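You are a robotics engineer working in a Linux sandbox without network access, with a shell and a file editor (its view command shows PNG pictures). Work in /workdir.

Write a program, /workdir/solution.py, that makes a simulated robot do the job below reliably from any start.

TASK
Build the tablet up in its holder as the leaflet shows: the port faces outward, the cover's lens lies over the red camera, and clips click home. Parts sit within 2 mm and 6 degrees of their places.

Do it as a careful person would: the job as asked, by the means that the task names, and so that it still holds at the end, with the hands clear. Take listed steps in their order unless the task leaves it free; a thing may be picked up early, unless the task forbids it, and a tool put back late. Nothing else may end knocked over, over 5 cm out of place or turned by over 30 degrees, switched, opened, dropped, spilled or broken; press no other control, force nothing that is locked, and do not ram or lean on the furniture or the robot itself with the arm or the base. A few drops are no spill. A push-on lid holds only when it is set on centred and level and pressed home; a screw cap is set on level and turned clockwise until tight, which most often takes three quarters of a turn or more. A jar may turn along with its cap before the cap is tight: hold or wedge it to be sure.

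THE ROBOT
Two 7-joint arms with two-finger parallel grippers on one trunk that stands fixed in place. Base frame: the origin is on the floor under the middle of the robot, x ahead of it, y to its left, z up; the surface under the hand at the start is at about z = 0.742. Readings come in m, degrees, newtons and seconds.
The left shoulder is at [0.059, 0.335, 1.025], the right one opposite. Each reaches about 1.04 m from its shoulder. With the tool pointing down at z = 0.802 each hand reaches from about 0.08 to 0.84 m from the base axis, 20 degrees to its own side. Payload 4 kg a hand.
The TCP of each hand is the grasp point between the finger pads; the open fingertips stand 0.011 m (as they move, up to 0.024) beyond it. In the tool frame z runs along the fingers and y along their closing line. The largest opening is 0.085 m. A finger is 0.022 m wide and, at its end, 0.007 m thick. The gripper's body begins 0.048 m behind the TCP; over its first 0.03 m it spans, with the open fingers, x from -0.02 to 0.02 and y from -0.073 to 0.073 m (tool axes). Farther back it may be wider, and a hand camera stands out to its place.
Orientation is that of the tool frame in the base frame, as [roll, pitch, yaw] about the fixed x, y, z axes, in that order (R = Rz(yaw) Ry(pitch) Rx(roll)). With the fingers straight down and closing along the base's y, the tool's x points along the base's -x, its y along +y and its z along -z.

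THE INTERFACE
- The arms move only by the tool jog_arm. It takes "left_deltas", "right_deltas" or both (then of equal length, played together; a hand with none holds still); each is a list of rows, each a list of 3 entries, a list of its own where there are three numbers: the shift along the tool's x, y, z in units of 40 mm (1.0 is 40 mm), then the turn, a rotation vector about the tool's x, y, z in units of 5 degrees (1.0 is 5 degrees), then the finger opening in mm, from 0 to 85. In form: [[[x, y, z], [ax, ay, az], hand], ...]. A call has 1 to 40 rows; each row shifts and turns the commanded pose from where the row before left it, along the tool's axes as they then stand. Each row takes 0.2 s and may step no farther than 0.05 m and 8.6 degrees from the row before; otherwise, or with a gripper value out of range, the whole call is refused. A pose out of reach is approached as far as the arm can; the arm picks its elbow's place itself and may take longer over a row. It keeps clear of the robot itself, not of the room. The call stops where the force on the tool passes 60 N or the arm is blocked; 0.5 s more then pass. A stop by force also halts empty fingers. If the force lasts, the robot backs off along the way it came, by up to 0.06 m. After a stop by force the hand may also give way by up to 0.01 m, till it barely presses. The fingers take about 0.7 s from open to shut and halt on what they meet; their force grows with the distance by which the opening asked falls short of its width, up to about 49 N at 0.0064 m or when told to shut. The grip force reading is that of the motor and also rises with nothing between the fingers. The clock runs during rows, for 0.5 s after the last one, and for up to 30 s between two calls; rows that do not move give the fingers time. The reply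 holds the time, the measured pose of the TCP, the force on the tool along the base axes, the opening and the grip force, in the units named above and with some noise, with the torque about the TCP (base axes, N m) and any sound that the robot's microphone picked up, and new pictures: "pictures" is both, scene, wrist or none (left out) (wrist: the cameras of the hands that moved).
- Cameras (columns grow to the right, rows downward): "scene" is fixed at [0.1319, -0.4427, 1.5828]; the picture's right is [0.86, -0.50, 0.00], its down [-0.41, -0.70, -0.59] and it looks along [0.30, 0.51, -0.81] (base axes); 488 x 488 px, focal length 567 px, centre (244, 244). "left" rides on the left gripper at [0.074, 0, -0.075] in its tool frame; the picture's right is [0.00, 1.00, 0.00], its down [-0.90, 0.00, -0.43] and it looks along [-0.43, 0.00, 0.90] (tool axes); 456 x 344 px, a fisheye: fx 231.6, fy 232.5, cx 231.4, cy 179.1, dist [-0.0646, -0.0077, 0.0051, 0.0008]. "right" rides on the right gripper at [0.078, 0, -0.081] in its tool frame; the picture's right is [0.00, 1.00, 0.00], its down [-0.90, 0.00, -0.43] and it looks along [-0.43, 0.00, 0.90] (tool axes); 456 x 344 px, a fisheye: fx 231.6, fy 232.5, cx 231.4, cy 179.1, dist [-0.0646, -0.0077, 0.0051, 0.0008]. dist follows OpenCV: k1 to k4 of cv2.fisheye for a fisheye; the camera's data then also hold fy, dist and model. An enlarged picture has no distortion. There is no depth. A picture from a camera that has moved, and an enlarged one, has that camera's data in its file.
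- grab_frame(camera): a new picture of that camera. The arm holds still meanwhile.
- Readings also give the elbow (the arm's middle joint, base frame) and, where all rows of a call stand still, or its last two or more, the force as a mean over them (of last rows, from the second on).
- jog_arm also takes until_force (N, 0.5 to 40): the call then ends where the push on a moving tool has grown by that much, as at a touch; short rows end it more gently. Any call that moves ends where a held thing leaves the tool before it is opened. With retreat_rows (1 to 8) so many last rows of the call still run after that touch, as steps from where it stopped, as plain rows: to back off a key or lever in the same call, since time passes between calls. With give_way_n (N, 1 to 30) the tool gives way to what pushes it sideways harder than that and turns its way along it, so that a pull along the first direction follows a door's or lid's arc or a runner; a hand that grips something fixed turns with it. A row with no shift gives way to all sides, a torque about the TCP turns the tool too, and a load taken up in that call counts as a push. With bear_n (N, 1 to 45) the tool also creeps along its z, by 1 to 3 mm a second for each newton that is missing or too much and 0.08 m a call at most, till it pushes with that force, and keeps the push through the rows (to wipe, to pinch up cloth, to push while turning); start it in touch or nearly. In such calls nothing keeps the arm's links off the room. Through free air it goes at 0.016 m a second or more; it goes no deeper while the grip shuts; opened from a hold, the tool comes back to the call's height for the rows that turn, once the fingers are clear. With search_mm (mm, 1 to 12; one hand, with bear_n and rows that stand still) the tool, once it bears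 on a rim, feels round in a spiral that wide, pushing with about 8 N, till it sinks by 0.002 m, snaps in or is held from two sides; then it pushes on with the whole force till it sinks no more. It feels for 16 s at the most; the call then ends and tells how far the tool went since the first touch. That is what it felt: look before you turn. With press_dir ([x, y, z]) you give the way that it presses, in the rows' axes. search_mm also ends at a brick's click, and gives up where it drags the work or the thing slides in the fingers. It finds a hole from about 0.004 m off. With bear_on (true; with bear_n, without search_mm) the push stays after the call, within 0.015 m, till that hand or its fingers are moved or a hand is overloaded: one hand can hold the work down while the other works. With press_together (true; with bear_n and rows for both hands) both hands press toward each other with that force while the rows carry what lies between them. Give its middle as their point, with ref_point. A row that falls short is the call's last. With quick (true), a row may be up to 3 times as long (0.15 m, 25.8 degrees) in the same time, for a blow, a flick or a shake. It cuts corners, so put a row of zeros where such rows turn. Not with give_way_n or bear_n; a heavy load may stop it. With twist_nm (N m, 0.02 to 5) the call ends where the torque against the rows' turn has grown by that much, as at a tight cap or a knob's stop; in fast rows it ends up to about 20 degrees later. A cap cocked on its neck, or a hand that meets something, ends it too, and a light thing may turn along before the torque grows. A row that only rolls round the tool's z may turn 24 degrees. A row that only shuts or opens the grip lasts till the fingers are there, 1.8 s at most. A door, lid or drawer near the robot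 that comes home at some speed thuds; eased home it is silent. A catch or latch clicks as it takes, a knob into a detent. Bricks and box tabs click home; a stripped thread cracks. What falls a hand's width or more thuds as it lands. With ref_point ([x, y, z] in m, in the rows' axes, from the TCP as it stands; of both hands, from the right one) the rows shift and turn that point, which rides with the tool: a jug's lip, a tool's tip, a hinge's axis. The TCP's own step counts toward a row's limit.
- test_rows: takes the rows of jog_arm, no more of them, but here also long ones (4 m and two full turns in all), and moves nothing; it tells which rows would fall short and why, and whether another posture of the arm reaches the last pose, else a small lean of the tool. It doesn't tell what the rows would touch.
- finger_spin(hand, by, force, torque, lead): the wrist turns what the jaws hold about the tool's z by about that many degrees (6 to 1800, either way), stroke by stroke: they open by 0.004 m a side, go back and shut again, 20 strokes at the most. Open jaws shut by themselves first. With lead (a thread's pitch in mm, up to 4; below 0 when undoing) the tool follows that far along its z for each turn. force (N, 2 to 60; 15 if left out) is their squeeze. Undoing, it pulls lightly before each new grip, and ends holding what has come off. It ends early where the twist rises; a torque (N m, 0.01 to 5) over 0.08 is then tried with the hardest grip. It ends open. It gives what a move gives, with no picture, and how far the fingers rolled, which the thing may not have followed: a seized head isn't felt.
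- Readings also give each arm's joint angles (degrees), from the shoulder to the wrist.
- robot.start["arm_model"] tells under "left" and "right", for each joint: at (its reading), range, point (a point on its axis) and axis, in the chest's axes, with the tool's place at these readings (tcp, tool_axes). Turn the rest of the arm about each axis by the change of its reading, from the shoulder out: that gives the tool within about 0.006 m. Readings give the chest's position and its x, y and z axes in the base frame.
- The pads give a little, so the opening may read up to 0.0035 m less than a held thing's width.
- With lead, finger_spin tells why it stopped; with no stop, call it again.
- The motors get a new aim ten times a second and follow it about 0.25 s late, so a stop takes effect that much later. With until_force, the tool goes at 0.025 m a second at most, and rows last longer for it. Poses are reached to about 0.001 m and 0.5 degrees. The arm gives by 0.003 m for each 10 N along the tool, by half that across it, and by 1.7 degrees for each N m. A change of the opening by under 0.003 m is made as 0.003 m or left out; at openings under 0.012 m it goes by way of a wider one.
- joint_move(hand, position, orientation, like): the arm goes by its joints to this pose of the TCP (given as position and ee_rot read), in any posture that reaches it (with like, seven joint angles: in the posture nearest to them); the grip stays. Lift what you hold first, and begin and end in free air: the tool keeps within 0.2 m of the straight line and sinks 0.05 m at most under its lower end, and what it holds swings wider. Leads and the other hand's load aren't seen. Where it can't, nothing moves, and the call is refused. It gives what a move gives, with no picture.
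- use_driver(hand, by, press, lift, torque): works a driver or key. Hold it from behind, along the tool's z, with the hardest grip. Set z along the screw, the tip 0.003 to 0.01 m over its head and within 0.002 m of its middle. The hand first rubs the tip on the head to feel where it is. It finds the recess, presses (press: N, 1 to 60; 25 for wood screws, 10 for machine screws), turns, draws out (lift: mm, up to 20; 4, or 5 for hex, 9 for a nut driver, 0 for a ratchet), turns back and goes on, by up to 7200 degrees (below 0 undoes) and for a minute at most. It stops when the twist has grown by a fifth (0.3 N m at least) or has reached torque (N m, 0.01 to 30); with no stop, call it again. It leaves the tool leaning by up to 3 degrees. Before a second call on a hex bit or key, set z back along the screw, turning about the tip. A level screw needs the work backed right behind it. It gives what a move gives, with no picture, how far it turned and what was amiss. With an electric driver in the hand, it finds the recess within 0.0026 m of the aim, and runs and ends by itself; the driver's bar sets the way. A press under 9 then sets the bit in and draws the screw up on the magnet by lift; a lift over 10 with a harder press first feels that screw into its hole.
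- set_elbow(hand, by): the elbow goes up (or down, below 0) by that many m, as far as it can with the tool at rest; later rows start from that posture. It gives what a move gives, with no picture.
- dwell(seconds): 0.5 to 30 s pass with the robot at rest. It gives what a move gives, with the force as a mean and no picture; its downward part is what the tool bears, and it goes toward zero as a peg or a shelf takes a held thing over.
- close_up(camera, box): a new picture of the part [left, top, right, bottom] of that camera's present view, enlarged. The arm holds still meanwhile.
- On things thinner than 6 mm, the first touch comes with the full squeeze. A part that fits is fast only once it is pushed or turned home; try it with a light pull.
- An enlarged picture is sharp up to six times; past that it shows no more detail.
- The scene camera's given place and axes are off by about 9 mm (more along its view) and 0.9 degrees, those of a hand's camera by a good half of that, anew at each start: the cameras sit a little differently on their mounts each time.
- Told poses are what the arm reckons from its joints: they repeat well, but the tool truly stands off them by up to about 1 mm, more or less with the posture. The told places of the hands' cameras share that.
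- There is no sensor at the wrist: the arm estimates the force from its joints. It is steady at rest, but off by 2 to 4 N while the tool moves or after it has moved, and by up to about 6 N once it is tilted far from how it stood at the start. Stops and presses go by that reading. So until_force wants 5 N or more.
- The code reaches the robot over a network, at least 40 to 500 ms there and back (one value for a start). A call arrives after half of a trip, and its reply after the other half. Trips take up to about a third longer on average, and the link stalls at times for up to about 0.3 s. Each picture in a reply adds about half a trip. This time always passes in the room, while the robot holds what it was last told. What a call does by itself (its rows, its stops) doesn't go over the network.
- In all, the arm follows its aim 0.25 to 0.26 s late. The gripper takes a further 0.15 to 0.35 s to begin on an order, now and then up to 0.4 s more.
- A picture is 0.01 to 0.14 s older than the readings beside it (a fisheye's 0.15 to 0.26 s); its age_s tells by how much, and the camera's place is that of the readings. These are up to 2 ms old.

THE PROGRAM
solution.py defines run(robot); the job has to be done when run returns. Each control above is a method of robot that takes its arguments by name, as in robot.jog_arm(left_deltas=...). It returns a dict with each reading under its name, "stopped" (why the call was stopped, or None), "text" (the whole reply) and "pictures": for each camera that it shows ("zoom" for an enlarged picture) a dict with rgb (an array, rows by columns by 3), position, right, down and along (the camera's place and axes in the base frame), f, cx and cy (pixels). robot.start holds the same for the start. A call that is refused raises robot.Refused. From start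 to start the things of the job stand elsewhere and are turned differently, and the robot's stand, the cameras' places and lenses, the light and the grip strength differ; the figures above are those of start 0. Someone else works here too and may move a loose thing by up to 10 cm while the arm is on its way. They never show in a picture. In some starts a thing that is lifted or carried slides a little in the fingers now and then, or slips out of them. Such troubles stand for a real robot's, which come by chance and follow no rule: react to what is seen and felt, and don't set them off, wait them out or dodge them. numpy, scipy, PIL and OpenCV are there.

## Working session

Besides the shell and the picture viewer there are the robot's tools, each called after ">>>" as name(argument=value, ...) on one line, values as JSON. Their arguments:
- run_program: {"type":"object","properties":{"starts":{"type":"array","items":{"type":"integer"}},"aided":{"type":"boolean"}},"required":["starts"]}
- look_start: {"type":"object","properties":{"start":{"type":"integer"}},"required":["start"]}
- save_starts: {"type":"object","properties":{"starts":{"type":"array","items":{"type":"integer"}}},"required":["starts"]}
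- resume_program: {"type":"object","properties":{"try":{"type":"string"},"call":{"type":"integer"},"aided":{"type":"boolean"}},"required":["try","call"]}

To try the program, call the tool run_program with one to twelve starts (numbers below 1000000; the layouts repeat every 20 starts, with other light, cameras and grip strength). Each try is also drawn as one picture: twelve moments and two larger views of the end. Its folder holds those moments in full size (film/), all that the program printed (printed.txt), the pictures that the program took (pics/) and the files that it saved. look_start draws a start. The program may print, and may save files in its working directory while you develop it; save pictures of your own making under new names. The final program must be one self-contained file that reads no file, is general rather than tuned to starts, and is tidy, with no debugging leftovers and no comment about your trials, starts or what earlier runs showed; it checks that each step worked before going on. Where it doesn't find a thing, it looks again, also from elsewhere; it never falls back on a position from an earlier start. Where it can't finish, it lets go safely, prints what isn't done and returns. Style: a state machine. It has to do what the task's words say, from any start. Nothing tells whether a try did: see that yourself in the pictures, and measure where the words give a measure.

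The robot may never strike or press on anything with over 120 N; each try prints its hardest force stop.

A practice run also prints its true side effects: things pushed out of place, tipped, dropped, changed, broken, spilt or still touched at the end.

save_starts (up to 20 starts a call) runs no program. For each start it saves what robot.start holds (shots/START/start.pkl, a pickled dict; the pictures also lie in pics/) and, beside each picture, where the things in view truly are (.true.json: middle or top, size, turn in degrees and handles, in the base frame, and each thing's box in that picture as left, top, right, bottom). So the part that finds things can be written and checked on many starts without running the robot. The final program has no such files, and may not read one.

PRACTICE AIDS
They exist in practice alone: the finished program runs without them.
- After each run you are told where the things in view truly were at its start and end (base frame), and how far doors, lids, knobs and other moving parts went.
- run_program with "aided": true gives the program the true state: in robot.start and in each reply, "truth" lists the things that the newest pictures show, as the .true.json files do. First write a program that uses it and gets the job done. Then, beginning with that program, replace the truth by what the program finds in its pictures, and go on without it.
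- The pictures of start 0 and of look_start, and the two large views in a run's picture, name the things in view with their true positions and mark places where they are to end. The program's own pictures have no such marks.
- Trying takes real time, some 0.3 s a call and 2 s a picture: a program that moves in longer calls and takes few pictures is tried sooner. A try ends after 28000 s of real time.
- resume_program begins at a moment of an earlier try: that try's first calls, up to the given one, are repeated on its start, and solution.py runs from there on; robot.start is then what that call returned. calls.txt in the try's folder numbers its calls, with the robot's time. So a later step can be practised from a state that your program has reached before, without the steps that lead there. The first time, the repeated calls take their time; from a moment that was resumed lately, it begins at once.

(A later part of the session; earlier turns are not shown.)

```bash
cd /workdir && cat src/a_geometry.py src/b_models.py
```

```text
"""Builds the tablet up in its holder, part by part in the leaflet's order.

The hand cameras are first calibrated on the tablet's frame. Each part is then found by matching a model of it to the
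pictures, picked up, measured in the fingers, set in, looked at from above and, where it has clips, pressed home.
`Job` is the state machine that does so. Lengths are in millimetres, angles in degrees, and frames are 4 x 4 matrices.
"""
import itertools
from dataclasses import dataclass, replace
from enum import Enum, auto

import cv2
import numpy as np
from scipy.optimize import least_squares
from scipy.spatial.transform import Rotation


# ----------------------------------------------------------------- geometry

def frame(rotation=np.eye(3), position=(0, 0, 0)):
    out = np.eye(4)
    out[:3, :3] = rotation
    out[:3, 3] = position
    return out


def pose(x=0.0, y=0.0, z=0.0, yaw=0.0):
    c, s = np.cos(np.radians(yaw)), np.sin(np.radians(yaw))
    return np.array([[c, -s, 0, x], [s, c, 0, y], [0, 0, 1, z], [0, 0, 0, 1.0]])


def twist(six):
    """The frame for a shift (mm) and a rotation vector (degrees)."""
    return frame(cv2.Rodrigues(np.radians(np.asarray(six[3:], float)))[0], six[:3])


def untwist(t):
    return np.r_[t[:3, 3], Rotation.from_matrix(t[:3, :3]).as_rotvec(degrees=True)]


def inverse(t):
    return frame(t[:3, :3].T, -t[:3, :3].T @ t[:3, 3])


def apply(t, points):
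    return np.asarray(points) @ t[:3, :3].T + t[:3, 3]


def lifted(t, by):
    return pose(z=by) @ t


def yaw_of(t):
    return np.degrees(np.arctan2(t[1, 0], t[0, 0]))


def tilt_of(t):
    return np.degrees(np.arccos(np.clip(t[2, 2], -1, 1)))


def levelled(t):
    return pose(*t[:3, 3], yaw_of(t))


def wrap(angle, period=360.0):
    return (angle + period / 2) % period - period / 2


def apart(a, b):
    """The level distance between two frames."""
    return float(np.linalg.norm(a[:2, 3] - b[:2, 3]))


def unit(vector):
    return vector / np.linalg.norm(vector)


def lattice(xs, ys, z=0.0):
    x, y = np.meshgrid(xs, ys)
    return np.stack([x, y, np.full_like(x, z, dtype=float)], -1)


class Solid:
    """An upright prism with rounded corners; with no height it is a print on what lies below.

    `trust` weighs its edges in a fit. A bevelled top rises by `ridge` over the edges that are seen.
    """

    def __init__(self, colour, x, y, w, h, bottom, top=None, radius=0.0, trust=1.0, ridge=0.0):
        self.colour, self.trust, self.ridge = colour, trust, ridge
        self.bottom = bottom
        self.top = bottom + 0.02 if top is None else top
        self.middle, self.half = np.array([x, y], float), np.array([w, h]) / 2
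        self.radius = radius
        angles = np.radians(np.arange(0, 360, 15 if radius else 90))
        self.normals = np.c_[np.cos(angles), np.sin(angles)]
        self.offsets = self.normals @ self.middle + abs(self.normals) @ (self.half - radius) + radius

    def moved(self, x, y, z):
        return Solid(self.colour, *(self.middle + (x, y)), *(2 * self.half), self.bottom + z, self.top + z,
                     self.radius, self.trust, self.ridge)

    def outline(self, step):
        """Points along the outline, sharp corners left out, and their outward normals."""
        core = self.half - self.radius
        points, normals = [], []
        for quarter in range(4):
            axis = quarter % 2
            out = np.eye(2)[axis] * (1 if quarter < 2 else -1)
            along = np.array([-out[1], out[0]])
            reach = core[1 - axis] - max(0.0, 0.7 - self.radius)
            count = int(2 * reach / step + 0.5)
            for k in range(count):
                points.append(out * self.half[axis] + along * reach * ((2 * k + 1) / count - 1))
                normals.append(out)
            count = int(np.pi / 2 * self.radius / step + 0.5) if self.radius > 1.4 else 0
            for k in range(count):
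                angle = np.pi / 2 * (k + 0.5) / count
                normals.append(out * np.cos(angle) + along * np.sin(angle))
                points.append(core * (out + along) + self.radius * normals[-1])
        return np.reshape(points, (-1, 2)) + self.middle, np.reshape(normals, (-1, 2))

    def entry(self, origins, rays):
        """How far each downward ray goes till it enters (inf if never), and if by the top."""
        upper = (self.top - origins[:, 2]) / rays[:, 2]
        lower = (self.bottom - origins[:, 2]) / rays[:, 2]
        a = origins[:, :2] + upper[:, None] * rays[:, :2]
        b = origins[:, :2] + lower[:, None] * rays[:, :2]
        near = np.flatnonzero(((np.minimum(a, b) <= self.middle + self.half)
                               & (np.maximum(a, b) >= self.middle - self.half)).all(1))
        distance, by_top = np.full(len(rays), np.inf), np.zeros(len(rays), bool)
        if len(near):
            out_a = a[near] @ self.normals.T - self.offsets
            out_b = b[near] @ self.normals.T - self.offsets
            cut = out_a / np.where(out_a == out_b, 1e-9, out_a - out_b)
            enter = np.where(out_a > 0, np.where(out_b > 0, 2.0, cut), 0.0).max(1)
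            leave = np.where((out_a <= 0) & (out_b > 0), cut, 1.0).min(1)
            depth = upper[near] + enter * (lower[near] - upper[near])
            distance[near] = np.where(enter <= leave, depth, np.inf)
            by_top[near] = enter == 0
        return distance, by_top


class Model:
    """A thing made of solids. Its origin lies under its middle; `period` is its symmetry."""

    def __init__(self, solids, period=360, face=None, step=0.8):
        self.solids, self.period = solids, period
        self.size = 2 * np.max([abs(s.middle) + s.half for s in solids], 0)
        self.height = max(s.top for s in solids)
        self.face = self.height if face is None else face
        self.radius = np.linalg.norm(self.size) / 2
        self.corners = lattice(*np.outer(self.size / 2, (-1, 1))).reshape(-1, 3)
        self.box = Solid('', 0, 0, *self.size, min(s.bottom for s in solids), self.height)
        points, normals, owners, trust = [], [], [], []
        for k, s in enumerate(solids):
            if not s.trust:
                continue
            xy, out = s.outline(step)
            for z, weight in [(s.top, 1.0), (s.bottom, 0.5)][:2 if s.top - s.bottom > 0.3 else 1]:
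                points += [(*p, z) for p in xy]
                normals += [(*n, 0.0) for n in out]
                owners += [k] * len(xy)
                trust += [weight * s.trust] * len(xy)
        self.points, self.normals = np.reshape(points, (-1, 3)), np.reshape(normals, (-1, 3))
        self.owners, self.trust = np.array(owners), np.array(trust)

    def footprint(self, margin, step):
        """Points that cover the model's underside and a margin round it."""
        reach = self.size / 2 + margin
        return lattice(*(np.linspace(-r, r, int(2 * r / step) + 2) for r in reach)).reshape(-1, 3)


def cast(scene, origins, rays):
    """Follows rays into a list of (model, frame).

    Gives the first solid on each ray, counted through the whole list (-1 for none),
    the distance to it, and whether it is met on its top.
    """
    origins = np.broadcast_to(origins, rays.shape)
    index, nearest = np.full(len(rays), -1), np.full(len(rays), np.inf)
    on_top, count = np.zeros(len(rays), bool), 0
    for model, at in scene:
        local_origins, local_rays = apply(inverse(at), origins), rays @ at[:3, :3]
        local_rays[:, 2] = np.minimum(local_rays[:, 2], -1e-3)
        near = np.flatnonzero(model.box.entry(local_origins, local_rays)[0] < np.inf)
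        local_origins, local_rays = local_origins[near], local_rays[near]
        for number, solid in enumerate(model.solids if len(near) else (), count):
            distance, by_top = solid.entry(local_origins, local_rays)
            closer = distance < nearest[near]
            hit = near[closer]
            index[hit], nearest[hit], on_top[hit] = number, distance[closer], by_top[closer]
        count += len(model.solids)
    return index, nearest, on_top


def highest(scene, points):
    """The height of the scene over each of the points (-inf where there is nothing)."""
    origins = np.c_[points[:, :2], np.full(len(points), 2000.0)]
    index, distance, _ = cast(scene, origins, np.tile([0.0, 0.0, -1.0], (len(points), 1)))
    return 2000.0 - distance + np.array([s.ridge for model, _ in scene for s in model.solids])[index]


# ------------------------------------------------------------------- the kit

COLOURS = {
    'black': (52, 51, 51), 'floor': (135, 135, 135), 'cream': (170, 165, 155),
    'white': (192, 187, 177), 'steel': (158, 155, 152), 'gold': (180, 145, 76),
    'red': (154, 55, 51), 'purple': (89, 61, 116), 'blue': (47, 76, 133),
    'glass': (10, 14, 33), 'teal': (48, 130, 127), 'yellow': (196, 165, 51),
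    'orange': (198, 112, 48), 'amber': (160, 108, 48), 'green': (52, 92, 60),
    'pale green': (107, 132, 112), 'chrome': (175, 172, 168), 'finger': (30, 30, 30),
}
METALS = {'steel': 0.9, 'gold': 0.9, 'chrome': 0.6}      # how much their brightness varies


def fence(colour, x, y, w, h, bottom, top, wall, ridge):
    """Four bars round an opening of w by h."""
    dx, dy = (w + wall) / 2, (h + wall) / 2
    bars = [(x + side * dx, y, wall, h + 2 * wall) for side in (-1, 1)]
    bars += [(x, y + side * dy, w + 2 * wall, wall) for side in (-1, 1)]
    return [Solid(colour, *bar, bottom, top, trust=0.5, ridge=ridge) for bar in bars]


def tablet_model():
    """The frame in its holder; the origin is on the frame's floor, the main board's side is +y."""
    pockets = [('black', -81, -30, 22, 36, 4.6), ('black', 81, -30, 22, 36, 4.6), ('red', -78, 42, 15, 15, 4.9),
               ('white', -83, 10, 12, 28, 2.9), ('purple', 64.5, 45, 11, 11, 4.8), ('blue', 85, 33, 18, 24, 4.9),
               ('gold', 81, 5, 13, 13, 4)]
    solids = [Solid('cream', 0, 0, 223.5, 143.5, -12, -3, 5, trust=0.2),
              Solid('floor', 0, 0, 200, 120, -3, 0, trust=0),
              Solid('pale green', 0, 39, 108, 30, 0, radius=1.5)]
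    solids += fence('black', 0, 0, 195.6, 115.6, -2.9, 2.4, 4.7, 0.6)
    for colour, x, y, w, h, inset in pockets:
        solids.append(Solid(colour, x, y, w - inset, h - inset, 0, radius=4.4 if colour == 'gold' else 0.8))
        solids += fence('black', x, y, w + 0.5, h + 0.5, 0, 1.4, 2.1, 1.0)
    for sx, sy in itertools.product((-1, 1), repeat=2):
        for x in (-33, 33):
            solids.append(Solid('black', x + sx * 25.35, -18 + sy * 33.3, 2.2, 12, 0, 1.4, trust=0.5, ridge=1.0))
            solids.append(Solid('black', x + sx * 20.3, -18 + sy * 38.3, 12, 2.2, 0, 1.4, trust=0.5, ridge=1.0))
        solids.append(Solid('black', sx * 98.5, sy * 54, 2.5, 5, 0, 6.5, trust=0))
        solids.append(Solid('black', sx * 94, sy * 58.5, 5, 2.5, 0, 6.5, trust=0))
        solids.append(Solid('cream', sx * 106.5, sy * 53.5, 6, 31, -3, 1, trust=0))
        solids.append(Solid('cream', sx * 90, sy * 66.5, 26, 6, -3, 1, trust=0))
    solids += [Solid('gold', x, 47, 3, 3, 0, 6, 1.5, trust=0) for x in (-50, 50)]
    return Model(solids, face=0.5, step=1.5)


def camera_model(colour, side, height, lens, glass):
    return Model([Solid(colour, 0, 0, side, side, 0, height - 2.1, 1.5, ridge=0.5),
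                  Solid('black', 0, 0, lens, lens, height - 1.6, height - 0.6, lens / 2),
                  Solid('glass', 0, 0, glass, glass, height - 0.1, radius=glass / 2, trust=0.2)], 90, step=0.5)


def module_model(colour, top):
    return Model([Solid(colour, 0, 0, 18.1, 13.1, 0, 4.1, 1, ridge=0.4), Solid(top, 0, 0, 10, 6, 4.6)], 180, step=0.6)


def board_model():
    solids = [Solid('green', 0, 0, 110.1, 30.2, 0, 1.9), Solid('black', 0, 3, 26.2, 13.4, 2, 3.7, trust=0.3)]
    for side, colour in ((-1, 'yellow'), (1, 'teal')):
        solids += fence(colour, side * 31.1, 5.45, 18.9, 14.1, 2, 3.4, 1.2, 0.6)
        solids.append(Solid('gold', side * 33, -11, 12, 4, 2.1, trust=0.5))
    marks = [('white', 16.5, -1.7, 7, 4.2), ('white', 16.5, -6.1, 7.6, 3.2), ('yellow', -25.5, -5.6, 12.3, 5.2),
             ('black', 1.9, -11.5, 3, 2.2)]
    return Model(solids + [Solid(*mark, 2, trust=0.5) for mark in marks], face=2, step=1.0)


def cover_model():
    solids = [Solid('orange', 0, 0, 204.8, 124.6, 0, 7.8, 7), Solid('black', 0, 0, 120, 28, 9, 20.5, 9, trust=0.5),
              Solid('black', -78, 42, 22, 22, 9, 9.6, 4)]
    for side in (-1, 1):
        solids += [Solid('black', side * 35, y, 10, 2.4, 9, 13.7, trust=0.5) for y in (-36.3, -47.7)]
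        solids.append(Solid('black', side * 56.5, -42, 2.2, 9, 9, 13, trust=0.3))
    return Model(solids, face=10, step=1.5)


def port_model():
    """The socket points along +x; the printed pads and chips are its clearest marks."""
    solids = [Solid('blue', 0, 0, 17.8, 23.75, 0, 2.5, 1.5, ridge=0.5), Solid('blue', -5.5, 0, 4.7, 22.4, 2.6, 6),
              Solid('steel', 4.1, 0, 9.4, 8.8, 2.6, 5.6, 0.8, trust=0.3)]
    marks = [('white', 4.8, -9.45, 2, 2.25), ('yellow', -1.4, 6.8, 1.15, 3.4), ('yellow', 6.5, -5.6, 1.4, 2.3),
             ('black', 3.8, 7.3, 1, 3.1), ('black', 1.1, -8.4, 2.2, 2.8)]
    return Model(solids + [Solid(*mark, 3, radius=0.4, trust=1.5) for mark in marks], face=3, step=0.5)


def pen_model():
    """Flat slices through the pen's axis and along its crest; its flanks mirror the ground, but its tips are clear."""
    solids = [Solid('chrome', 0, 0, 95.3, 7.6, 3.65, trust=0.06),
              Solid('chrome', 0, 0, 93.8, 4, 7, trust=0.5, ridge=0.9)]
    for side in (-1, 1):
        solids += [Solid('black', side * x, 0, 2.62, width, 3.65, trust=1.5)
                   for x, width in ((48.95, 6.55), (51.55, 5.5), (54.15, 4.45))]
        solids.append(Solid('black', side * 48.4, 0, 3, 4, 6.9))
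    return Model(solids, 180, face=5, step=0.4)


TABLET, BOARD, PORT, COVER, PEN = tablet_model(), board_model(), port_model(), cover_model(), pen_model()
SPEAKER = Model([Solid('black', 0, 0, 22, 36, 0, 6.4, 3, ridge=0.5), Solid('steel', 0, 0, 14, 22, 6.9, radius=3.3),
                 Solid('black', 0, 0, 9, 17, 6.95, radius=3)], 180)
ANTENNA = Model([Solid('white', 0, 0, 12.2, 28.2, 0, 5.4, 2, ridge=0.5)]
                + [Solid('gold', 0, y, 7, 1.6, 5.9, trust=0.5) for y in (-9, -3, 3, 9)], 180, step=0.6)
MOTOR = Model([Solid('gold', 0, 0, 12.7, 12.7, 0, 5.5, 6.35, ridge=0.5), Solid('steel', 0, 0, 7.2, 7.2, 6, radius=3.6)],
              15, step=0.5)
LARGE_CAMERA, SMALL_CAMERA = camera_model('red', 15, 8, 11.4, 7.4), camera_model('purple', 11, 7, 8.4, 5.4)
MODEM, READER = module_model('teal', 'black'), module_model('yellow', 'steel')
SHIELD = Model([Solid('steel', 0, 0, 29.8, 16.9, 0, 4, 1, ridge=0.5)], 180)
BATTERY = Model([Solid('black', 0, 0, 48, 66, 0, 5.2, 2, ridge=0.7), Solid('amber', 0, 37.1, 48, 8.2, 0, 1.7),
                 Solid('gold', 0, 37, 12, 4, 2.1, trust=0.3), Solid('white', 0, -25.3, 44, 9, 5.9)], step=1.2)
BRIDGE = Model([Solid('orange', 0, 0, 14.1, 17.1, 0, 3.4, 1, ridge=0.5)]
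               + [Solid('steel', 0, y, 10, 4.5, 4) for y in (-5, 5)], 180, step=0.6)


@dataclass(eq=False)
class Part:
    """A step of the leaflet: what goes where, and how it is handled."""

    name: str
    model: Model
    place: tuple              # x, y and z of its underside in the tablet
    widths: tuple             # across x and across y; None where it is not gripped that way
    rim: float                # height of the gripped faces
    top: float                # height at which it is pressed
    clip: float = 0.0         # how high its clips hold it till they click
    drop: float = 0.8         # how far it may fall into its place
    lowest: float = -1.2      # the fingertips stay above this height on it
    proof: float = 0.55       # the share of its edges that has to be seen
    host: Model = None        # the loose part that bears its socket
    rolls: int = 0            # of a stand-in: the quarter turns that bring the part back on to its feet

    @property
    def slot(self):
        return pose(*self.place)

    @property
    def thin(self):
        """Whether it is too low for the flats of upright fingers."""
        return self.rim < 3


PARTS = [
    Part('left speaker', SPEAKER, (-81, -30, 0), (22, 36), 7, 7),
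    Part('right speaker', SPEAKER, (81, -30, 0), (22, 36), 7, 7),
    Part('large camera', LARGE_CAMERA, (-78, 42, 0), (15, 15), 6.4, 8),
    Part('antenna', ANTENNA, (-83, 10, 0), (12, 28), 6, 6),
    Part('small camera', SMALL_CAMERA, (64.5, 45, 0), (11, 11), 5.4, 7),
    Part('port board', PORT, (85, 33, 0), (17.5, 23), 5.7, 5.8, proof=0.5),
    Part('vibration motor', MOTOR, (81, 5, 0), (12.6, 12.6), 6, 6),
    Part('main board', BOARD, (0, 39.5, 0), (None, 30), 2, 4.4, drop=4.5, proof=0.5),
    Part('modem', MODEM, (31, 45, 2), (18, 13), 4.5, 4.8, clip=1.5, host=BOARD),
    Part('card reader', READER, (-31, 45, 2), (18, 13), 4.5, 4.8, clip=1.5, host=BOARD),
    Part('shield can', SHIELD, (0, 42.5, 2), (30, 17), 4.5, 4.6, clip=1.5, host=BOARD),
    Part('left battery', BATTERY, (-33, -22, 0), (48, 66), 6, 6),
    Part('right battery', BATTERY, (33, -22, 0), (48, 66), 6, 6),
    Part('left bridge', BRIDGE, (-33, 21.5, 2.4), (14, 17), 4, 4.3, clip=1.5),
    Part('right bridge', BRIDGE, (33, 21.5, 2.4), (14, 17), 4, 4.3, clip=1.5),
    Part('cover', COVER, (0, 0, 3), (None, 28), 22, 22, clip=0.9, lowest=11.5),
    Part('pen', PEN, (0, -42, 12.2), (None, 7.6), 4.6, 7.6, clip=1.5, proof=0.5),
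]


def stand_ins(part):
    """The plain blocks that a small part looks like when it has tumbled on to its back, its side or its end."""
    if part.model.radius > 30:
        return []
    body, (width, length) = part.model.solids[0], part.widths
    back = Model([Solid(body.colour, 0, 0, width, length, 0, part.top - 0.5, body.radius, ridge=0.5)],
                 min(180, part.model.period), step=0.6)
    lies = [replace(part, model=back, rim=part.top, rolls=2)]
    for height, span in sorted({(width, length), (length, width)}):
        upended = Model([Solid(body.colour, 0, 0, part.rim, span, height - 0.5, radius=0.5, ridge=0.5)], 180, step=0.6)
        lies.append(replace(part, model=upended, widths=(None, span), rim=height, top=height, rolls=1))
    return lies


def assembly(parts):
    """The tablet with these parts in their places."""
    return Model(TABLET.solids + [s.moved(*p.place) for p in parts for s in p.model.solids], face=0.5, step=1.2)
```

```bash
cd /workdir && cat src/c_vision.py src/d_arm.py
```

```text
# -------------------------------------------------------------------- vision

WIDE, NARROW = (2.4, 1.6, 1.0, 0.6, 0.5), (0.8, 0.6, 0.5)      # how far edges are sought, round by round


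class Picture:
    """A picture with its camera's frame (x right, y down, z along), colours evened out by `gain`."""

    def __init__(self, data, mount=np.eye(4), gain=1.0):
        self.data, self.gain = data, gain
        axes = Rotation.from_matrix(np.c_[data['right'], data['down'], data['along']]).as_matrix()
        self.told = frame(axes, 1000 * np.asarray(data['position']))
        self.camera = self.told @ mount
        self.image = cv2.GaussianBlur(np.float32(data['rgb'] * gain), (0, 0), 0.8)
        self.blockers = []

    @property
    def eye(self):
        return self.camera[:3, 3]

    def project(self, points, camera=None):
        camera, d = self.camera if camera is None else camera, self.data
        q = (points - camera[:3, 3]) @ camera[:3, :3]
        if d.get('model') == 'fisheye':
            r = np.hypot(q[..., 0], q[..., 1])
            angle = np.arctan2(r, q[..., 2])
            scale = angle * np.polyval([*d['dist'][::-1], 1], angle ** 2) / np.maximum(r, 1e-9)
        else:
            scale = 1 / np.maximum(q[..., 2], 1e-3)
        focal = np.array([d['f'], d.get('fy', d['f'])])
        return q[..., :2] * scale[..., None] * focal + (d['cx'], d['cy'])

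    def scale(self, point):
        """Pixels for each millimetre at that point."""
        return self.data['f'] / max((point - self.eye) @ self.camera[:3, 2], 1.0)

    def inside(self, pixels, margin=2):
        rows, columns = self.image.shape[:2]
        return ((pixels > margin) & (pixels < (columns - margin, rows - margin))).all(-1)

    def sample(self, pixels):
        at = np.float32(pixels - 0.5)
        return cv2.remap(self.image, at[..., 0], at[..., 1], cv2.INTER_LINEAR,
                         borderMode=cv2.BORDER_REPLICATE)


def likeness(image, colour, shade=0.55):
    """From 0 to 1, how well each pixel fits a colour whose brightness varies by `shade`."""
    colour = np.float32(colour)
    total, wanted = image.sum(-1, keepdims=True) + 45, colour.sum() + 45
    hue = (((image + 15) / total - (colour + 15) / wanted) ** 2).sum(-1) / 0.085 ** 2
    light = (np.log(total[..., 0] / wanted) / shade) ** 2
    return np.float32(1 / (1 + (hue + light) ** 2))


def edge_field(image, floor):
    """The edges' direction as a doubled-angle vector whose length saturates at 1."""
    root = np.sqrt(image + 4)
    gx, gy = (cv2.Sobel(root, cv2.CV_32F, *axis, scale=0.125) for axis in ((1, 0), (0, 1)))
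    xx, yy, xy = (cv2.GaussianBlur(p.sum(-1), (0, 0), 0.6) for p in (gx * gx, gy * gy, gx * gy))
    return np.dstack([xx - yy, 2 * xy]) / (xx + yy + floor ** 2)[..., None]


class Plan:
    """Part of a picture, redrawn as the plane z = 0 of `base` looks from above."""

    def __init__(self, picture, base, half, density):
        self.picture, self.base, self.density = picture, base, density
        self.counts = np.ceil(np.broadcast_to(half, 2) * density).astype(int)
        grid = lattice(*(np.arange(-n, n + 1) / density for n in self.counts))
        pixels = picture.project(apply(base, grid))
        self.seen = picture.inside(pixels)
        shrink = picture.scale(base[:3, 3]) / density
        source = picture.image
        if shrink > 1.5:
            source = cv2.GaussianBlur(source, (0, 0), 0.45 * shrink)
        at = np.float32(pixels - 0.5)
        self.image = cv2.remap(source, at[..., 0], at[..., 1], cv2.INTER_LINEAR,
                               borderMode=cv2.BORDER_REPLICATE)
        self.edges = np.float32(edge_field(self.image, 0.3) * self.seen[..., None])
        self.colours = {}

    def colour(self, name):
        if name not in self.colours:
            self.colours[name] = likeness(self.image, COLOURS[name], METALS.get(name, 0.55)) * self.seen
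        return self.colours[name]

    def match(self, model, yaw, ray):
        """How well the model, turned by yaw and seen along the ray, fits at each pixel."""
        turn = pose(z=-model.face, yaw=yaw)
        counts = np.ceil((abs(turn[:2, :2]) @ model.size / 2 + 2) * self.density + 2).astype(int)
        grid = lattice(*(np.arange(-n, n + 1) / self.density for n in counts))
        rays = np.tile(ray, (grid.size // 3, 1))
        index, _, on_top = cast([(model, turn)], grid.reshape(-1, 3) - 100 * rays, rays)
        index, on_top = index.reshape(grid.shape[:2]), on_top.reshape(grid.shape[:2])
        names = np.array([s.colour for s in model.solids] + [''])[index]
        shades = np.float32([COLOURS[s.colour] for s in model.solids] + [(0, 255, 255)])[index]
        edges = np.float32(edge_field(cv2.GaussianBlur(shades, (0, 0), 0.6), 1.0))
        crosswise = edges @ (np.cos(np.radians(2 * yaw)), np.sin(np.radians(2 * yaw))) > 0
        sides = [edges * mask[..., None] / np.linalg.norm(edges[mask], axis=1).sum()
                 for mask in (crosswise, ~crosswise)]

        def spread(image, kernel):
            border = counts[1], counts[1], counts[0], counts[0]
            return cv2.matchTemplate(cv2.copyMakeBorder(image, *border, cv2.BORDER_CONSTANT),
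                                     kernel, cv2.TM_CCORR)

        colours, weights = 0.0, 0.0
        for name in sorted(set(names[on_top]) - {'', 'glass'}):
            patch = np.float32((names == name) & on_top)
            weight = np.sqrt(patch.sum())
            colours = colours + weight * np.log(spread(self.colour(name), patch / patch.sum()).clip(0) + 0.03)
            weights += weight
        return np.sqrt(np.prod([spread(self.edges, side).clip(0) for side in sides], 0)) * np.exp(colours / weights)

    def search(self, model, yaws, count=1):
        """The best places of the model in this plane, as (score, frame), the best first."""
        ray = (self.base[:3, 3] - self.picture.eye) @ self.base[:3, :3]
        best, best_yaw = np.zeros(self.seen.shape, np.float32), np.zeros(self.seen.shape)
        for yaw in yaws:
            score = self.match(model, yaw, unit(ray))
            best_yaw[score > best] = yaw
            best = np.maximum(best, score)
        found = []
        for _ in range(count):
            row, column = np.unravel_index(best.argmax(), best.shape)
            x, y = (np.array([column, row]) - self.counts) / self.density
            found.append((float(best[row, column]), self.base @ pose(x, y, -model.face, best_yaw[row, column])))
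            cv2.circle(best, (int(column), int(row)), int(0.6 * model.size.min() * self.density), 0, -1)
        return found


class Edges:
    """Those edges of a model that a picture should show, and where they are found in it."""

    def __init__(self, picture, model, at, others=()):
        self.picture = picture
        scene = [(model, at), *others, *picture.blockers]
        names = np.array([s.colour for m, _ in scene for s in m.solids] + [''])
        shades = np.float32([COLOURS.get(name, (0, 0, 0)) for name in names])
        shown = np.flatnonzero(picture.inside(picture.project(apply(at, model.points)), 6))
        points, normals = model.points[shown], model.normals[shown]
        inner, _, inner_top = cast(scene, picture.eye, apply(at, points - 0.3 * normals) - picture.eye)
        outer, _, outer_top = cast(scene, picture.eye, apply(at, points + 0.7 * normals) - picture.eye)
        keep = (inner == model.owners[shown]) & (names[inner] != names[outer]) & (names[outer] != 'finger')
        self.points, self.normals, self.trust = points[keep], normals[keep], model.trust[shown][keep]
        self.within = (shades[inner] * np.where(inner_top, 1, 0.6)[:, None])[keep]
        self.beyond = (shades[outer] * np.where(outer_top, 1, 0.6)[:, None])[keep]
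        self.open = (outer < 0)[keep]
        self.signed = (~np.isin(names[inner], list(METALS)) & (inner_top | (names[inner] == 'black')))[keep]
        self.scale = picture.scale(at[:3, 3])

    def find(self, at, reach):
        """Looks for each edge across its line, up to `reach` mm from where `at` puts it."""
        if not len(self.points):
            self.pixels, self.across, self.weight = np.zeros((0, 2)), np.zeros((0, 2)), np.zeros(0)
            return
        project = self.picture.project
        pixels = project(apply(at, self.points))
        along = project(apply(at, self.points + 0.1 * np.cross((0, 0, 1), self.normals))) - pixels
        outward = project(apply(at, self.points + 0.1 * self.normals)) - pixels
        across = along[:, ::-1] * (1, -1) / np.linalg.norm(along, axis=1, keepdims=True)
        across *= np.sign((across * outward).sum(1, keepdims=True))
        span = max(1.5, reach * self.scale)
        steps = np.arange(-np.ceil(2 * span) - 3, np.ceil(2 * span) + 4) / 2
        profile = self.picture.sample(pixels[:, None] + across[:, None] * steps[:, None])
        change, steps = profile[:, :-4] - profile[:, 4:], steps[2:-2]
        wanted = self.within - np.where(self.open[:, None], profile[:, -1], self.beyond)
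        wanted /= np.linalg.norm(wanted, axis=1, keepdims=True) + 1e-6
        strength = np.where(self.signed[:, None], (change * wanted[:, None]).sum(2),
                            np.linalg.norm(change, axis=2))
        peak = (strength[:, 1:-1] >= strength[:, :-2]) & (strength[:, 1:-1] > strength[:, 2:])
        merit = np.where(peak, strength[:, 1:-1] * (1 - 0.4 * (steps[1:-1] / span) ** 2), 0)
        k, rows = merit.argmax(1) + 1, np.arange(len(pixels))
        before, top, after = (strength[rows, k + shift] for shift in (-1, 0, 1))
        offset = steps[k] + np.clip(0.25 * (before - after) / np.minimum(before - 2 * top + after, -1e-6), -0.3, 0.3)
        self.pixels, self.across = pixels + across * offset[:, None], across
        self.weight = self.trust * np.clip((merit.max(1) - 3) / 8, 0, 1)

    def errors(self, at, camera=None):
        """How far the found edges lie from the model's, in mm."""
        pixels = self.picture.project(apply(at, self.points), camera)
        return ((pixels - self.pixels) * self.across).sum(1) / self.scale

    def residuals(self, at, reach, camera=None):
        """The errors, robustly squashed and so weighed that a picture counts as a few readings."""
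        errors, knee = self.errors(at, camera), max(0.3 * reach, 0.35 / self.scale)
        squashed = np.sign(errors) * knee * np.sqrt(np.log1p((errors / knee) ** 2))
        return squashed * np.sqrt(self.weight * 16 / max(self.trust.sum(), 30)) / 0.08

    def support(self, at, among=True):
        """The share of the edges that are found where the model has them."""
        found = (abs(self.errors(at)) < max(0.3, 0.7 / self.scale)) & (self.weight > 0.2 * self.trust)
        return float((self.trust * found * among).sum() / max(self.trust.sum(), 1e-6))


def unexplained(picture, edges, at, others):
    """Which edge points of a model are seen where the rest of the scene has no edge of its own."""
    inner, middle, outer = (cast(others, picture.eye, apply(at, edges.points + k * edges.normals) - picture.eye)[0]
                            for k in (-1.5, 0, 1.5))
    return (inner == middle) & (middle == outer)


def novelty(picture, model, at, others):
    """The share of the model's edges that the picture shows and that the rest of the scene does not account for."""
    edges = Edges(picture, model, at, others)
    edges.find(at, 0.5)
    return edges.support(at, among=unexplained(picture, edges, at, others))


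def is_hollow(picture, model, at):
    """Whether a dark groove runs round just inside the outline, as in a can that lies with its open side up."""
    top = model.points[:, 2] > 0
    insets = model.normals[top, None] * np.arange(0.2, 3.7, 0.2)[:, None]
    light = picture.sample(picture.project(apply(at, model.points[top, None] - insets))).sum(-1)
    banks = np.minimum(np.maximum.accumulate(light, 1), np.maximum.accumulate(light[:, ::-1], 1)[:, ::-1])
    return np.mean((light / banks)[:, 4:].min(1) < 0.85) > 0.5


def fit(pictures, model, start, sigma, others=(), reaches=WIDE[1:]):
    """Moves a model till its edges lie on those in the pictures.

    `sigma` tells how far it may lie from `start` along and about its own axes.
    Gives the frame and the share of its edges that are confirmed.
    """
    at = start
    for number, reach in enumerate(reaches):
        if number in (0, len(reaches) - 2):
            views = [Edges(p, model, at, others) for p in pictures]
        for view in views:
            view.find(at, reach)

        def residuals(six):
            trial = start @ twist(six)
            return np.concatenate([v.residuals(trial, reach) for v in views] + [six / np.asarray(sigma)])

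        at = start @ twist(least_squares(residuals, untwist(inverse(start) @ at), max_nfev=12).x)
    return at, min(view.support(at) for view in views)


def along_ray(picture, at, rise):
    """The frame that looks the same in the picture but lies higher by `rise`."""
    ray = at[:3, 3] - picture.eye
    return pose(*(ray * rise / ray[2])) @ at


def scan(picture, model, middle, half, count=1, finer=1.0):
    """The likeliest places of a model that lies, turned any way, on the level of `middle`."""
    length = model.size.max()
    density = finer * (1.4 if length < 40 else 0.8 if length < 150 else 0.5)
    yaws = np.arange(0, model.period, min(15, np.degrees(6 / density / length)))
    return Plan(picture, pose(*middle[:2], middle[2] + model.face), half, density).search(model, yaws, count)


def pinpoint(picture, model, guess, rises=(0,)):
    """The best match of a model close to a guess, as (score, frame)."""
    density = min(4, 160 / model.size.max())
    found = [Plan(picture, lifted(along_ray(picture, guess, rise), model.face), model.size / 2 + 8, density)
             .search(model, np.arange(-4, 5) * min(2.5, 80 / model.size.max()))[0] for rise in rises]
    return max(found, key=lambda f: f[0])


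def fit_freely(pictures, model, guess, others):
    """Like `fit`, for a thing that may be propped up.

    A small thing is taken as level unless it fits clearly better otherwise; one picture tells little of its height.
    """
    large = model.radius > 30
    deep, leans = large or len(pictures) > 1, np.where(model.size[::-1] > 10, 3, 0.1)
    sigma = (3, 3, 3 if deep else 0.1, *(leans if large else (0.4, 0.4)), 5)
    at, support = fit(pictures, model, guess, sigma, others, reaches=NARROW)
    if support < 0.85:
        at, support = max((at, support), fit(pictures, model, guess, sigma, others), key=lambda f: f[1])
    best = support + (0.08 if large else 0.15)
    for drop, axis in itertools.product((2, -2, 6, -6), (0, 1)):
        angle = np.degrees(2 * drop / model.size[1 - axis])
        if deep and best < 0.85 and abs(angle) < 25:
            start = guess @ twist(np.eye(6)[3 + axis] * angle)
            trial = fit(pictures, model, start, (3, 3, 3, *leans, 5), others, reaches=WIDE)
            if trial[1] > best:
                (at, support), best = trial, trial[1]
    return at, support


def fit_perched(picture, model, guess, others, ground):
    """Like `fit`, for a thing that lies on another or leans steeply on it."""
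    face, underside = pose(z=model.face), model.footprint(0, 2)
    starts = [along_ray(picture, guess, rise) for rise in (6, 10, 21)]
    for lean, way in itertools.product((22, 42), range(0, 360, 45)):
        start = guess @ face @ twist((0, 0, 0, *apply(pose(yaw=way), (lean, 0, 0)))) @ inverse(face)
        for _ in range(2):
            points = apply(start, underside)
            rise = (np.maximum(highest(others, points), ground) - points[:, 2]).max()
            start = along_ray(picture, start @ face, rise) @ inverse(face)
        if np.ptp(points[:, 2]) < 36:
            starts.append(start)
    return max((fit([picture], model, start, (3, 3, 2, 8, 8, 10), others, reaches=WIDE) for start in starts),
               key=lambda f: f[1])


# ---------------------------------------------------------------------- arms

TABLE_Z = 742.0
MAT_THICK = 2.0
FLOOR_RISE = 11.8         # of the frame's floor over the mat
CRUISE = 850.0
LEAFLET_GAP, LEAFLET_LEAN = 150.0, 0.3
LEAFLET_FOOT = 200.0      # what seems to lie farther than this beyond the tablet is a picture on a leaflet
FOLDED, STRETCHED = 262.0, 724.0      # the wrist's least and greatest distance from the shoulder
FINGER_HALF, FINGER_THICK = 11.0, 7.5
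HOME_JOINTS = [-35, 5, 0, 101, 0, 74, 160]
FLIP = np.diag([-1.0, 1.0, -1.0, 1.0])
HULL = np.array([(x, side * y, z) for side in (-1, 1) for x, y, z in
                 ((12, 35, -22), (-12, 35, -22), (22, 62, 48), (-22, 62, 48), (-105, 22, 70), (50, 30, 130))])


class Setback(Exception):
    """A step did not go as planned."""


class Shortfall(Setback):
    """An arm did not get where it was sent."""


def tip_depth(opening):
    """How far the fingertips stand below the TCP at this opening."""
    return np.sqrt(57.5 ** 2 - (opening / 2 - 5.6) ** 2) - 33.35


def fingers(opening):
    """What the gripper hides from its camera."""
    low = -tip_depth(opening)
    links = [(23, 7.9, low), (23, 16, low + 16), (26, 26, low + 34), (30, 40, low + 50)]
    return Model([Solid('finger', 0, side * (opening + thick - 0.4) / 2, width, thick, bottom, 70, trust=0)
                  for side in (-1, 1) for width, thick, bottom in links]
                 + [Solid('finger', 0, 0, 42, 146, 54, 70, trust=0)])


def pads(narrow, wide, margin=0.3):
    """Points of the hand's frame that the undersides of the fingers sweep between two openings."""
    outside = wide / 2 + FINGER_THICK + margin
    across = np.r_[np.linspace(narrow / 2 + 0.3, outside, 11), outside + 4, outside + 8]
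    rise = np.r_[np.zeros(11), 8, 14] - tip_depth(narrow)
    return np.array([(x, side * y, z) for x in np.linspace(-1, 1, 23) * (FINGER_HALF + margin)
                     for side in (-1, 1) for y, z in zip(across, rise)])


def headroom(scene, at, points):
    """How far the scene rises above these points of a frame, at the most."""
    points = apply(at, points)
    return (highest(scene, points) - points[:, 2]).max()


class Arm:
    """One arm. Its hand frame lies in the TCP with z up the wrist and the camera on the -x side."""

    def __init__(self, robot, side):
        self.robot, self.side = robot, side
        self.sign = 1 if side == 'left' else -1
        self.shoulder = np.array([59.0, 335.0 * self.sign, 1025.0])
        self.opening, self.clicked, self.missed = 85.0, False, []
        self.read(robot.start)
        self.aim = self.at        # the commanded pose, which the rows step on from
        self.wide = Picture(robot.start['pictures'][side])
        self.camera = inverse(self.at) @ self.wide.told
        self.mount, self.gain, self.tablet = np.eye(4), 1.0, None

    def read(self, reply):
        turn = Rotation.from_euler('xyz', reply[self.side + '_ee_rot'], degrees=True).as_matrix()
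        self.at = frame(turn, 1000 * np.asarray(reply[self.side + '_position'])) @ FLIP
        self.width = 1000 * reply[self.side + '_gripper_width']
        self.squeeze = reply[self.side + '_gripper_force']
        self.clicked |= any(sound in str(reply.get('heard')) for sound in ('snap', 'click'))
        self.reply = reply

    def holds(self, width):
        return self.squeeze > 6 and -3.5 < self.width - width < 2

    def wrist(self, at):
        """Where the wrist is from the shoulder with the hand there."""
        return apply(at, (0, 0, 310)) - self.shoulder

    def bearing(self, at):
        x, y, _ = self.wrist(at)
        return np.degrees(np.arctan2(y, x))

    def wind(self, at):
        """How far the wrist is wound from its stop, in degrees."""
        return (self.sign * (yaw_of(at) - self.bearing(at)) + 25) % 360 - 25

    def reaches(self, at):
        across = self.sign * at[1, 3] + 0.9 * (at[0, 3] - 250) + 20
        return FOLDED < np.linalg.norm(self.wrist(at)) < STRETCHED and across > 0 and 3 < self.wind(at) < 325

    def doubt(self, at):
        """How often the arm has fallen short of poses like that one."""
        return sum(apart(at, goal) < 50 and np.linalg.norm(untwist(inverse(goal) @ at)[3:]) < 20
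                   for goal in self.missed)

    def exposure(self, at):
        """How far the hand there reaches into the room where the leaflets may stand."""
        if self.tablet is None:
            return 0.0
        x, _, z = apply(at, HULL).T
        return max(0.0, (x - LEAFLET_LEAN * (z - TABLE_Z)).max() - self.tablet[0, 3] - LEAFLET_GAP)

    def nearest(self, at):
        """That pose, drawn towards the middle of the arm's range till it is reached."""
        way = np.array([420.0, 250.0 * self.sign]) - at[:2, 3]
        tries = (pose(*(way * share)) @ at for share in np.linspace(0, 1, 41))
        return next((p for p in tries if self.reaches(p)), None)

    def route(self, start, goal, step):
        """Poses from one to the other, turning the way round that the wrist allows."""
        turn = self.sign * (self.wind(goal) - self.wind(start)) + wrap(self.bearing(goal) - self.bearing(start))
        leans = [untwist(inverse(levelled(p)) @ p) for p in (start, goal)]
        shift = goal[:3, 3] - start[:3, 3]
        angle = np.hypot(turn, np.linalg.norm(leans[1] - leans[0]))
        count = int(max(np.linalg.norm(shift) / step, angle / 8)) + 1
        return [pose(*(start[:3, 3] + k * shift), yaw_of(start) + k * turn) @ twist((1 - k) * leans[0] + k * leans[1])
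                for k in np.arange(1, count + 1) / count]

    def move(self, *goals, opening=None, step=40.0, rest=0, **options):
        """Goes through the goals and rests for so many rows; gives the reason of a stop, or None."""
        self.opening = self.opening if opening is None else float(np.clip(opening, 0, 85))
        poses = [self.aim]
        for goal in goals:
            poses += self.route(poses[-1], goal, step)
        poses += poses[-1:] * rest
        steps = [untwist(FLIP @ inverse(a) @ b @ FLIP) for a, b in zip(poses, poses[1:])]
        rows = [[(s[:3] / 40).tolist(), (s[3:] / 5).tolist(), self.opening] for s in steps]
        for first in range(0, len(rows), 40):
            self.read(self.robot.jog_arm(**{self.side + '_deltas': rows[first:first + 40]}, **options))
            if self.reply['stopped']:
                break
        stopped, self.aim = self.reply['stopped'], poses[-1]
        if stopped or 'bear_n' in options:
            self.aim = lifted(self.aim, self.at[2, 3] - self.aim[2, 3])
        if self.miss(self.aim) > (1.5 if stopped else 20):
            self.aim = self.at
        return stopped

    def rise(self, height, step=20.0):
        """Goes straight up till the TCP is at least that high."""
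        for _ in range(2):
            if self.at[2, 3] < height - 2:
                self.move(lifted(self.aim, height - self.aim[2, 3]), step=step)

    def detour(self, start, goal):
        """Poses between two that keep the hand clear of the leaflets and the wrist clear of the shoulder."""
        route = self.route(start, goal, 40)
        if max(map(self.exposure, route)) > max(self.exposure(start), self.exposure(goal)) + 1:
            return [pose(min(0.0, self.tablet[0, 3] + 50 - at[0, 3])) @ at for at in (start, goal)]
        closest = min(route, key=lambda at: np.linalg.norm(self.wrist(at)))
        wrist = self.wrist(closest)
        lack = FOLDED - np.linalg.norm(wrist)
        return [pose(*(wrist[:2] * (1.3 * lack + 20) / np.linalg.norm(wrist[:2]))) @ closest] if lack > 0 else []

    def travel(self, goal, height, opening=None):
        """Rises to that height, goes over the goal and down to it."""
        if goal is None:
            raise Setback(f'the {self.side} arm does not reach that far')
        legs = []
        if apart(self.aim, goal) > 25 or abs(self.wind(goal) - self.wind(self.aim)) > 20:
            legs = [lifted(at, max(0.0, height - at[2, 3])) for at in (self.aim, goal)]
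            legs[1:1] = self.detour(*legs)
        stopped = self.move(*legs, goal, opening=opening, rest=3)
        if not stopped and self.miss(goal) > 2:
            self.aim = self.at
            stopped = self.move(*legs[-1:] * (apart(self.at, goal) > 25), goal, rest=3)
        if stopped and 'left the tool' in stopped:
            raise Setback('it slipped out of the fingers')
        if stopped or self.miss(goal) > 4:
            self.aim = self.at
            self.missed.append(goal)
            raise Shortfall(f'the {self.side} arm did not get there ({stopped or "out of reach"})')
        self.aim = goal @ twist(0.3 * untwist(inverse(goal) @ self.at))

    def miss(self, goal):
        error = untwist(inverse(goal) @ self.at)
        return np.linalg.norm(error * (1, 1, 1, 0.5, 0.5, 0.5))

    def look(self, point, half):
        """An enlarged picture that shows `half` mm to each side of the point."""
        camera = self.at @ self.camera @ self.mount
        rows, columns = self.wide.image.shape[:2]
        reach = int(np.clip(half * self.wide.data['f'] / np.linalg.norm(point - camera[:3, 3]), 36, rows / 2))
        u, v = np.clip(self.wide.project(point, camera), reach, (columns - reach, rows - reach)).astype(int).tolist()
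        reply = self.robot.close_up(camera=self.side, box=[u - reach, v - reach, u + reach, v + reach])
        picture = Picture(reply['pictures']['zoom'], self.mount, self.gain)
        picture.hand = picture.told @ inverse(self.camera)
        picture.blockers = [(fingers(self.width), picture.hand)]
        return picture

    def viewpoint(self, point, distance, yaw, slant=0.0, lean=0.0, aside=0.0):
        """The hand's pose from which its camera sees the point at a slant from the vertical."""
        hand = pose(yaw=yaw) @ twist((0, 0, 0, 0, lean, 0))
        eye = point + apply(pose(yaw=yaw), (-distance * np.sin(np.radians(slant)), aside,
                                            distance * np.cos(np.radians(slant))))
        return pose(*(eye - apply(hand, (self.camera @ self.mount)[:3, 3]))) @ hand

    def overlook(self, point, distance, yaw):
        """A pose in reach for looking down on the point, turned near to yaw and clear of the leaflets."""
        views = [(0.004 * abs(turn) + 0.03 * slant + 5 * (farther - 1),
                  self.viewpoint(point, farther * distance, yaw + turn, slant))
                 for turn in range(-180, 180, 15) for slant in (4, 15, 27, 38) for farther in (1, 1.35)]
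        views = [(cost + 0.1 * self.exposure(at) + self.doubt(at), at) for cost, at in views if self.reaches(at)]
        return min(views, key=lambda view: view[0])[1] if views else None

    def feel(self, goal):
        """Creeps down towards the goal; gives the height of the TCP where it rests on something, or None."""
        if not self.move(goal, step=1.0, until_force=6) and self.at[2, 3] < goal[2, 3] + 2.5:
            return None
        self.move(lifted(self.aim, self.at[2, 3] - self.aim[2, 3] - 1.5))
        return self.at[2, 3]

    def sink(self, goal):
        """Goes to a goal nearby, and sees to it that the hand does not end above it."""
        self.move(goal)
        for _ in range(2):
            if self.at[2, 3] > goal[2, 3] + 0.3:
                self.move(lifted(self.aim, goal[2, 3] - self.at[2, 3]))

    def park(self, unwind=False):
        """Goes up and to its own side, into the posture from which the whole table is reached."""
        home = pose(350, 500 * self.sign, 1050, 50 * self.sign)
        if self.miss(home) > 10:
            self.rise(900, 40)
            self.move(home)
        if unwind or self.miss(home) > 10 or abs(self.reply[self.side + '_joint angles'][-1] - HOME_JOINTS[-1]) > 60:
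            angles = Rotation.from_matrix((home @ FLIP)[:3, :3]).as_euler('xyz', degrees=True)
            self.read(self.robot.joint_move(hand=self.side, position=(home[:3, 3] / 1000).tolist(),
                                            orientation=angles.tolist(), like=HOME_JOINTS))
            self.aim = self.at
```

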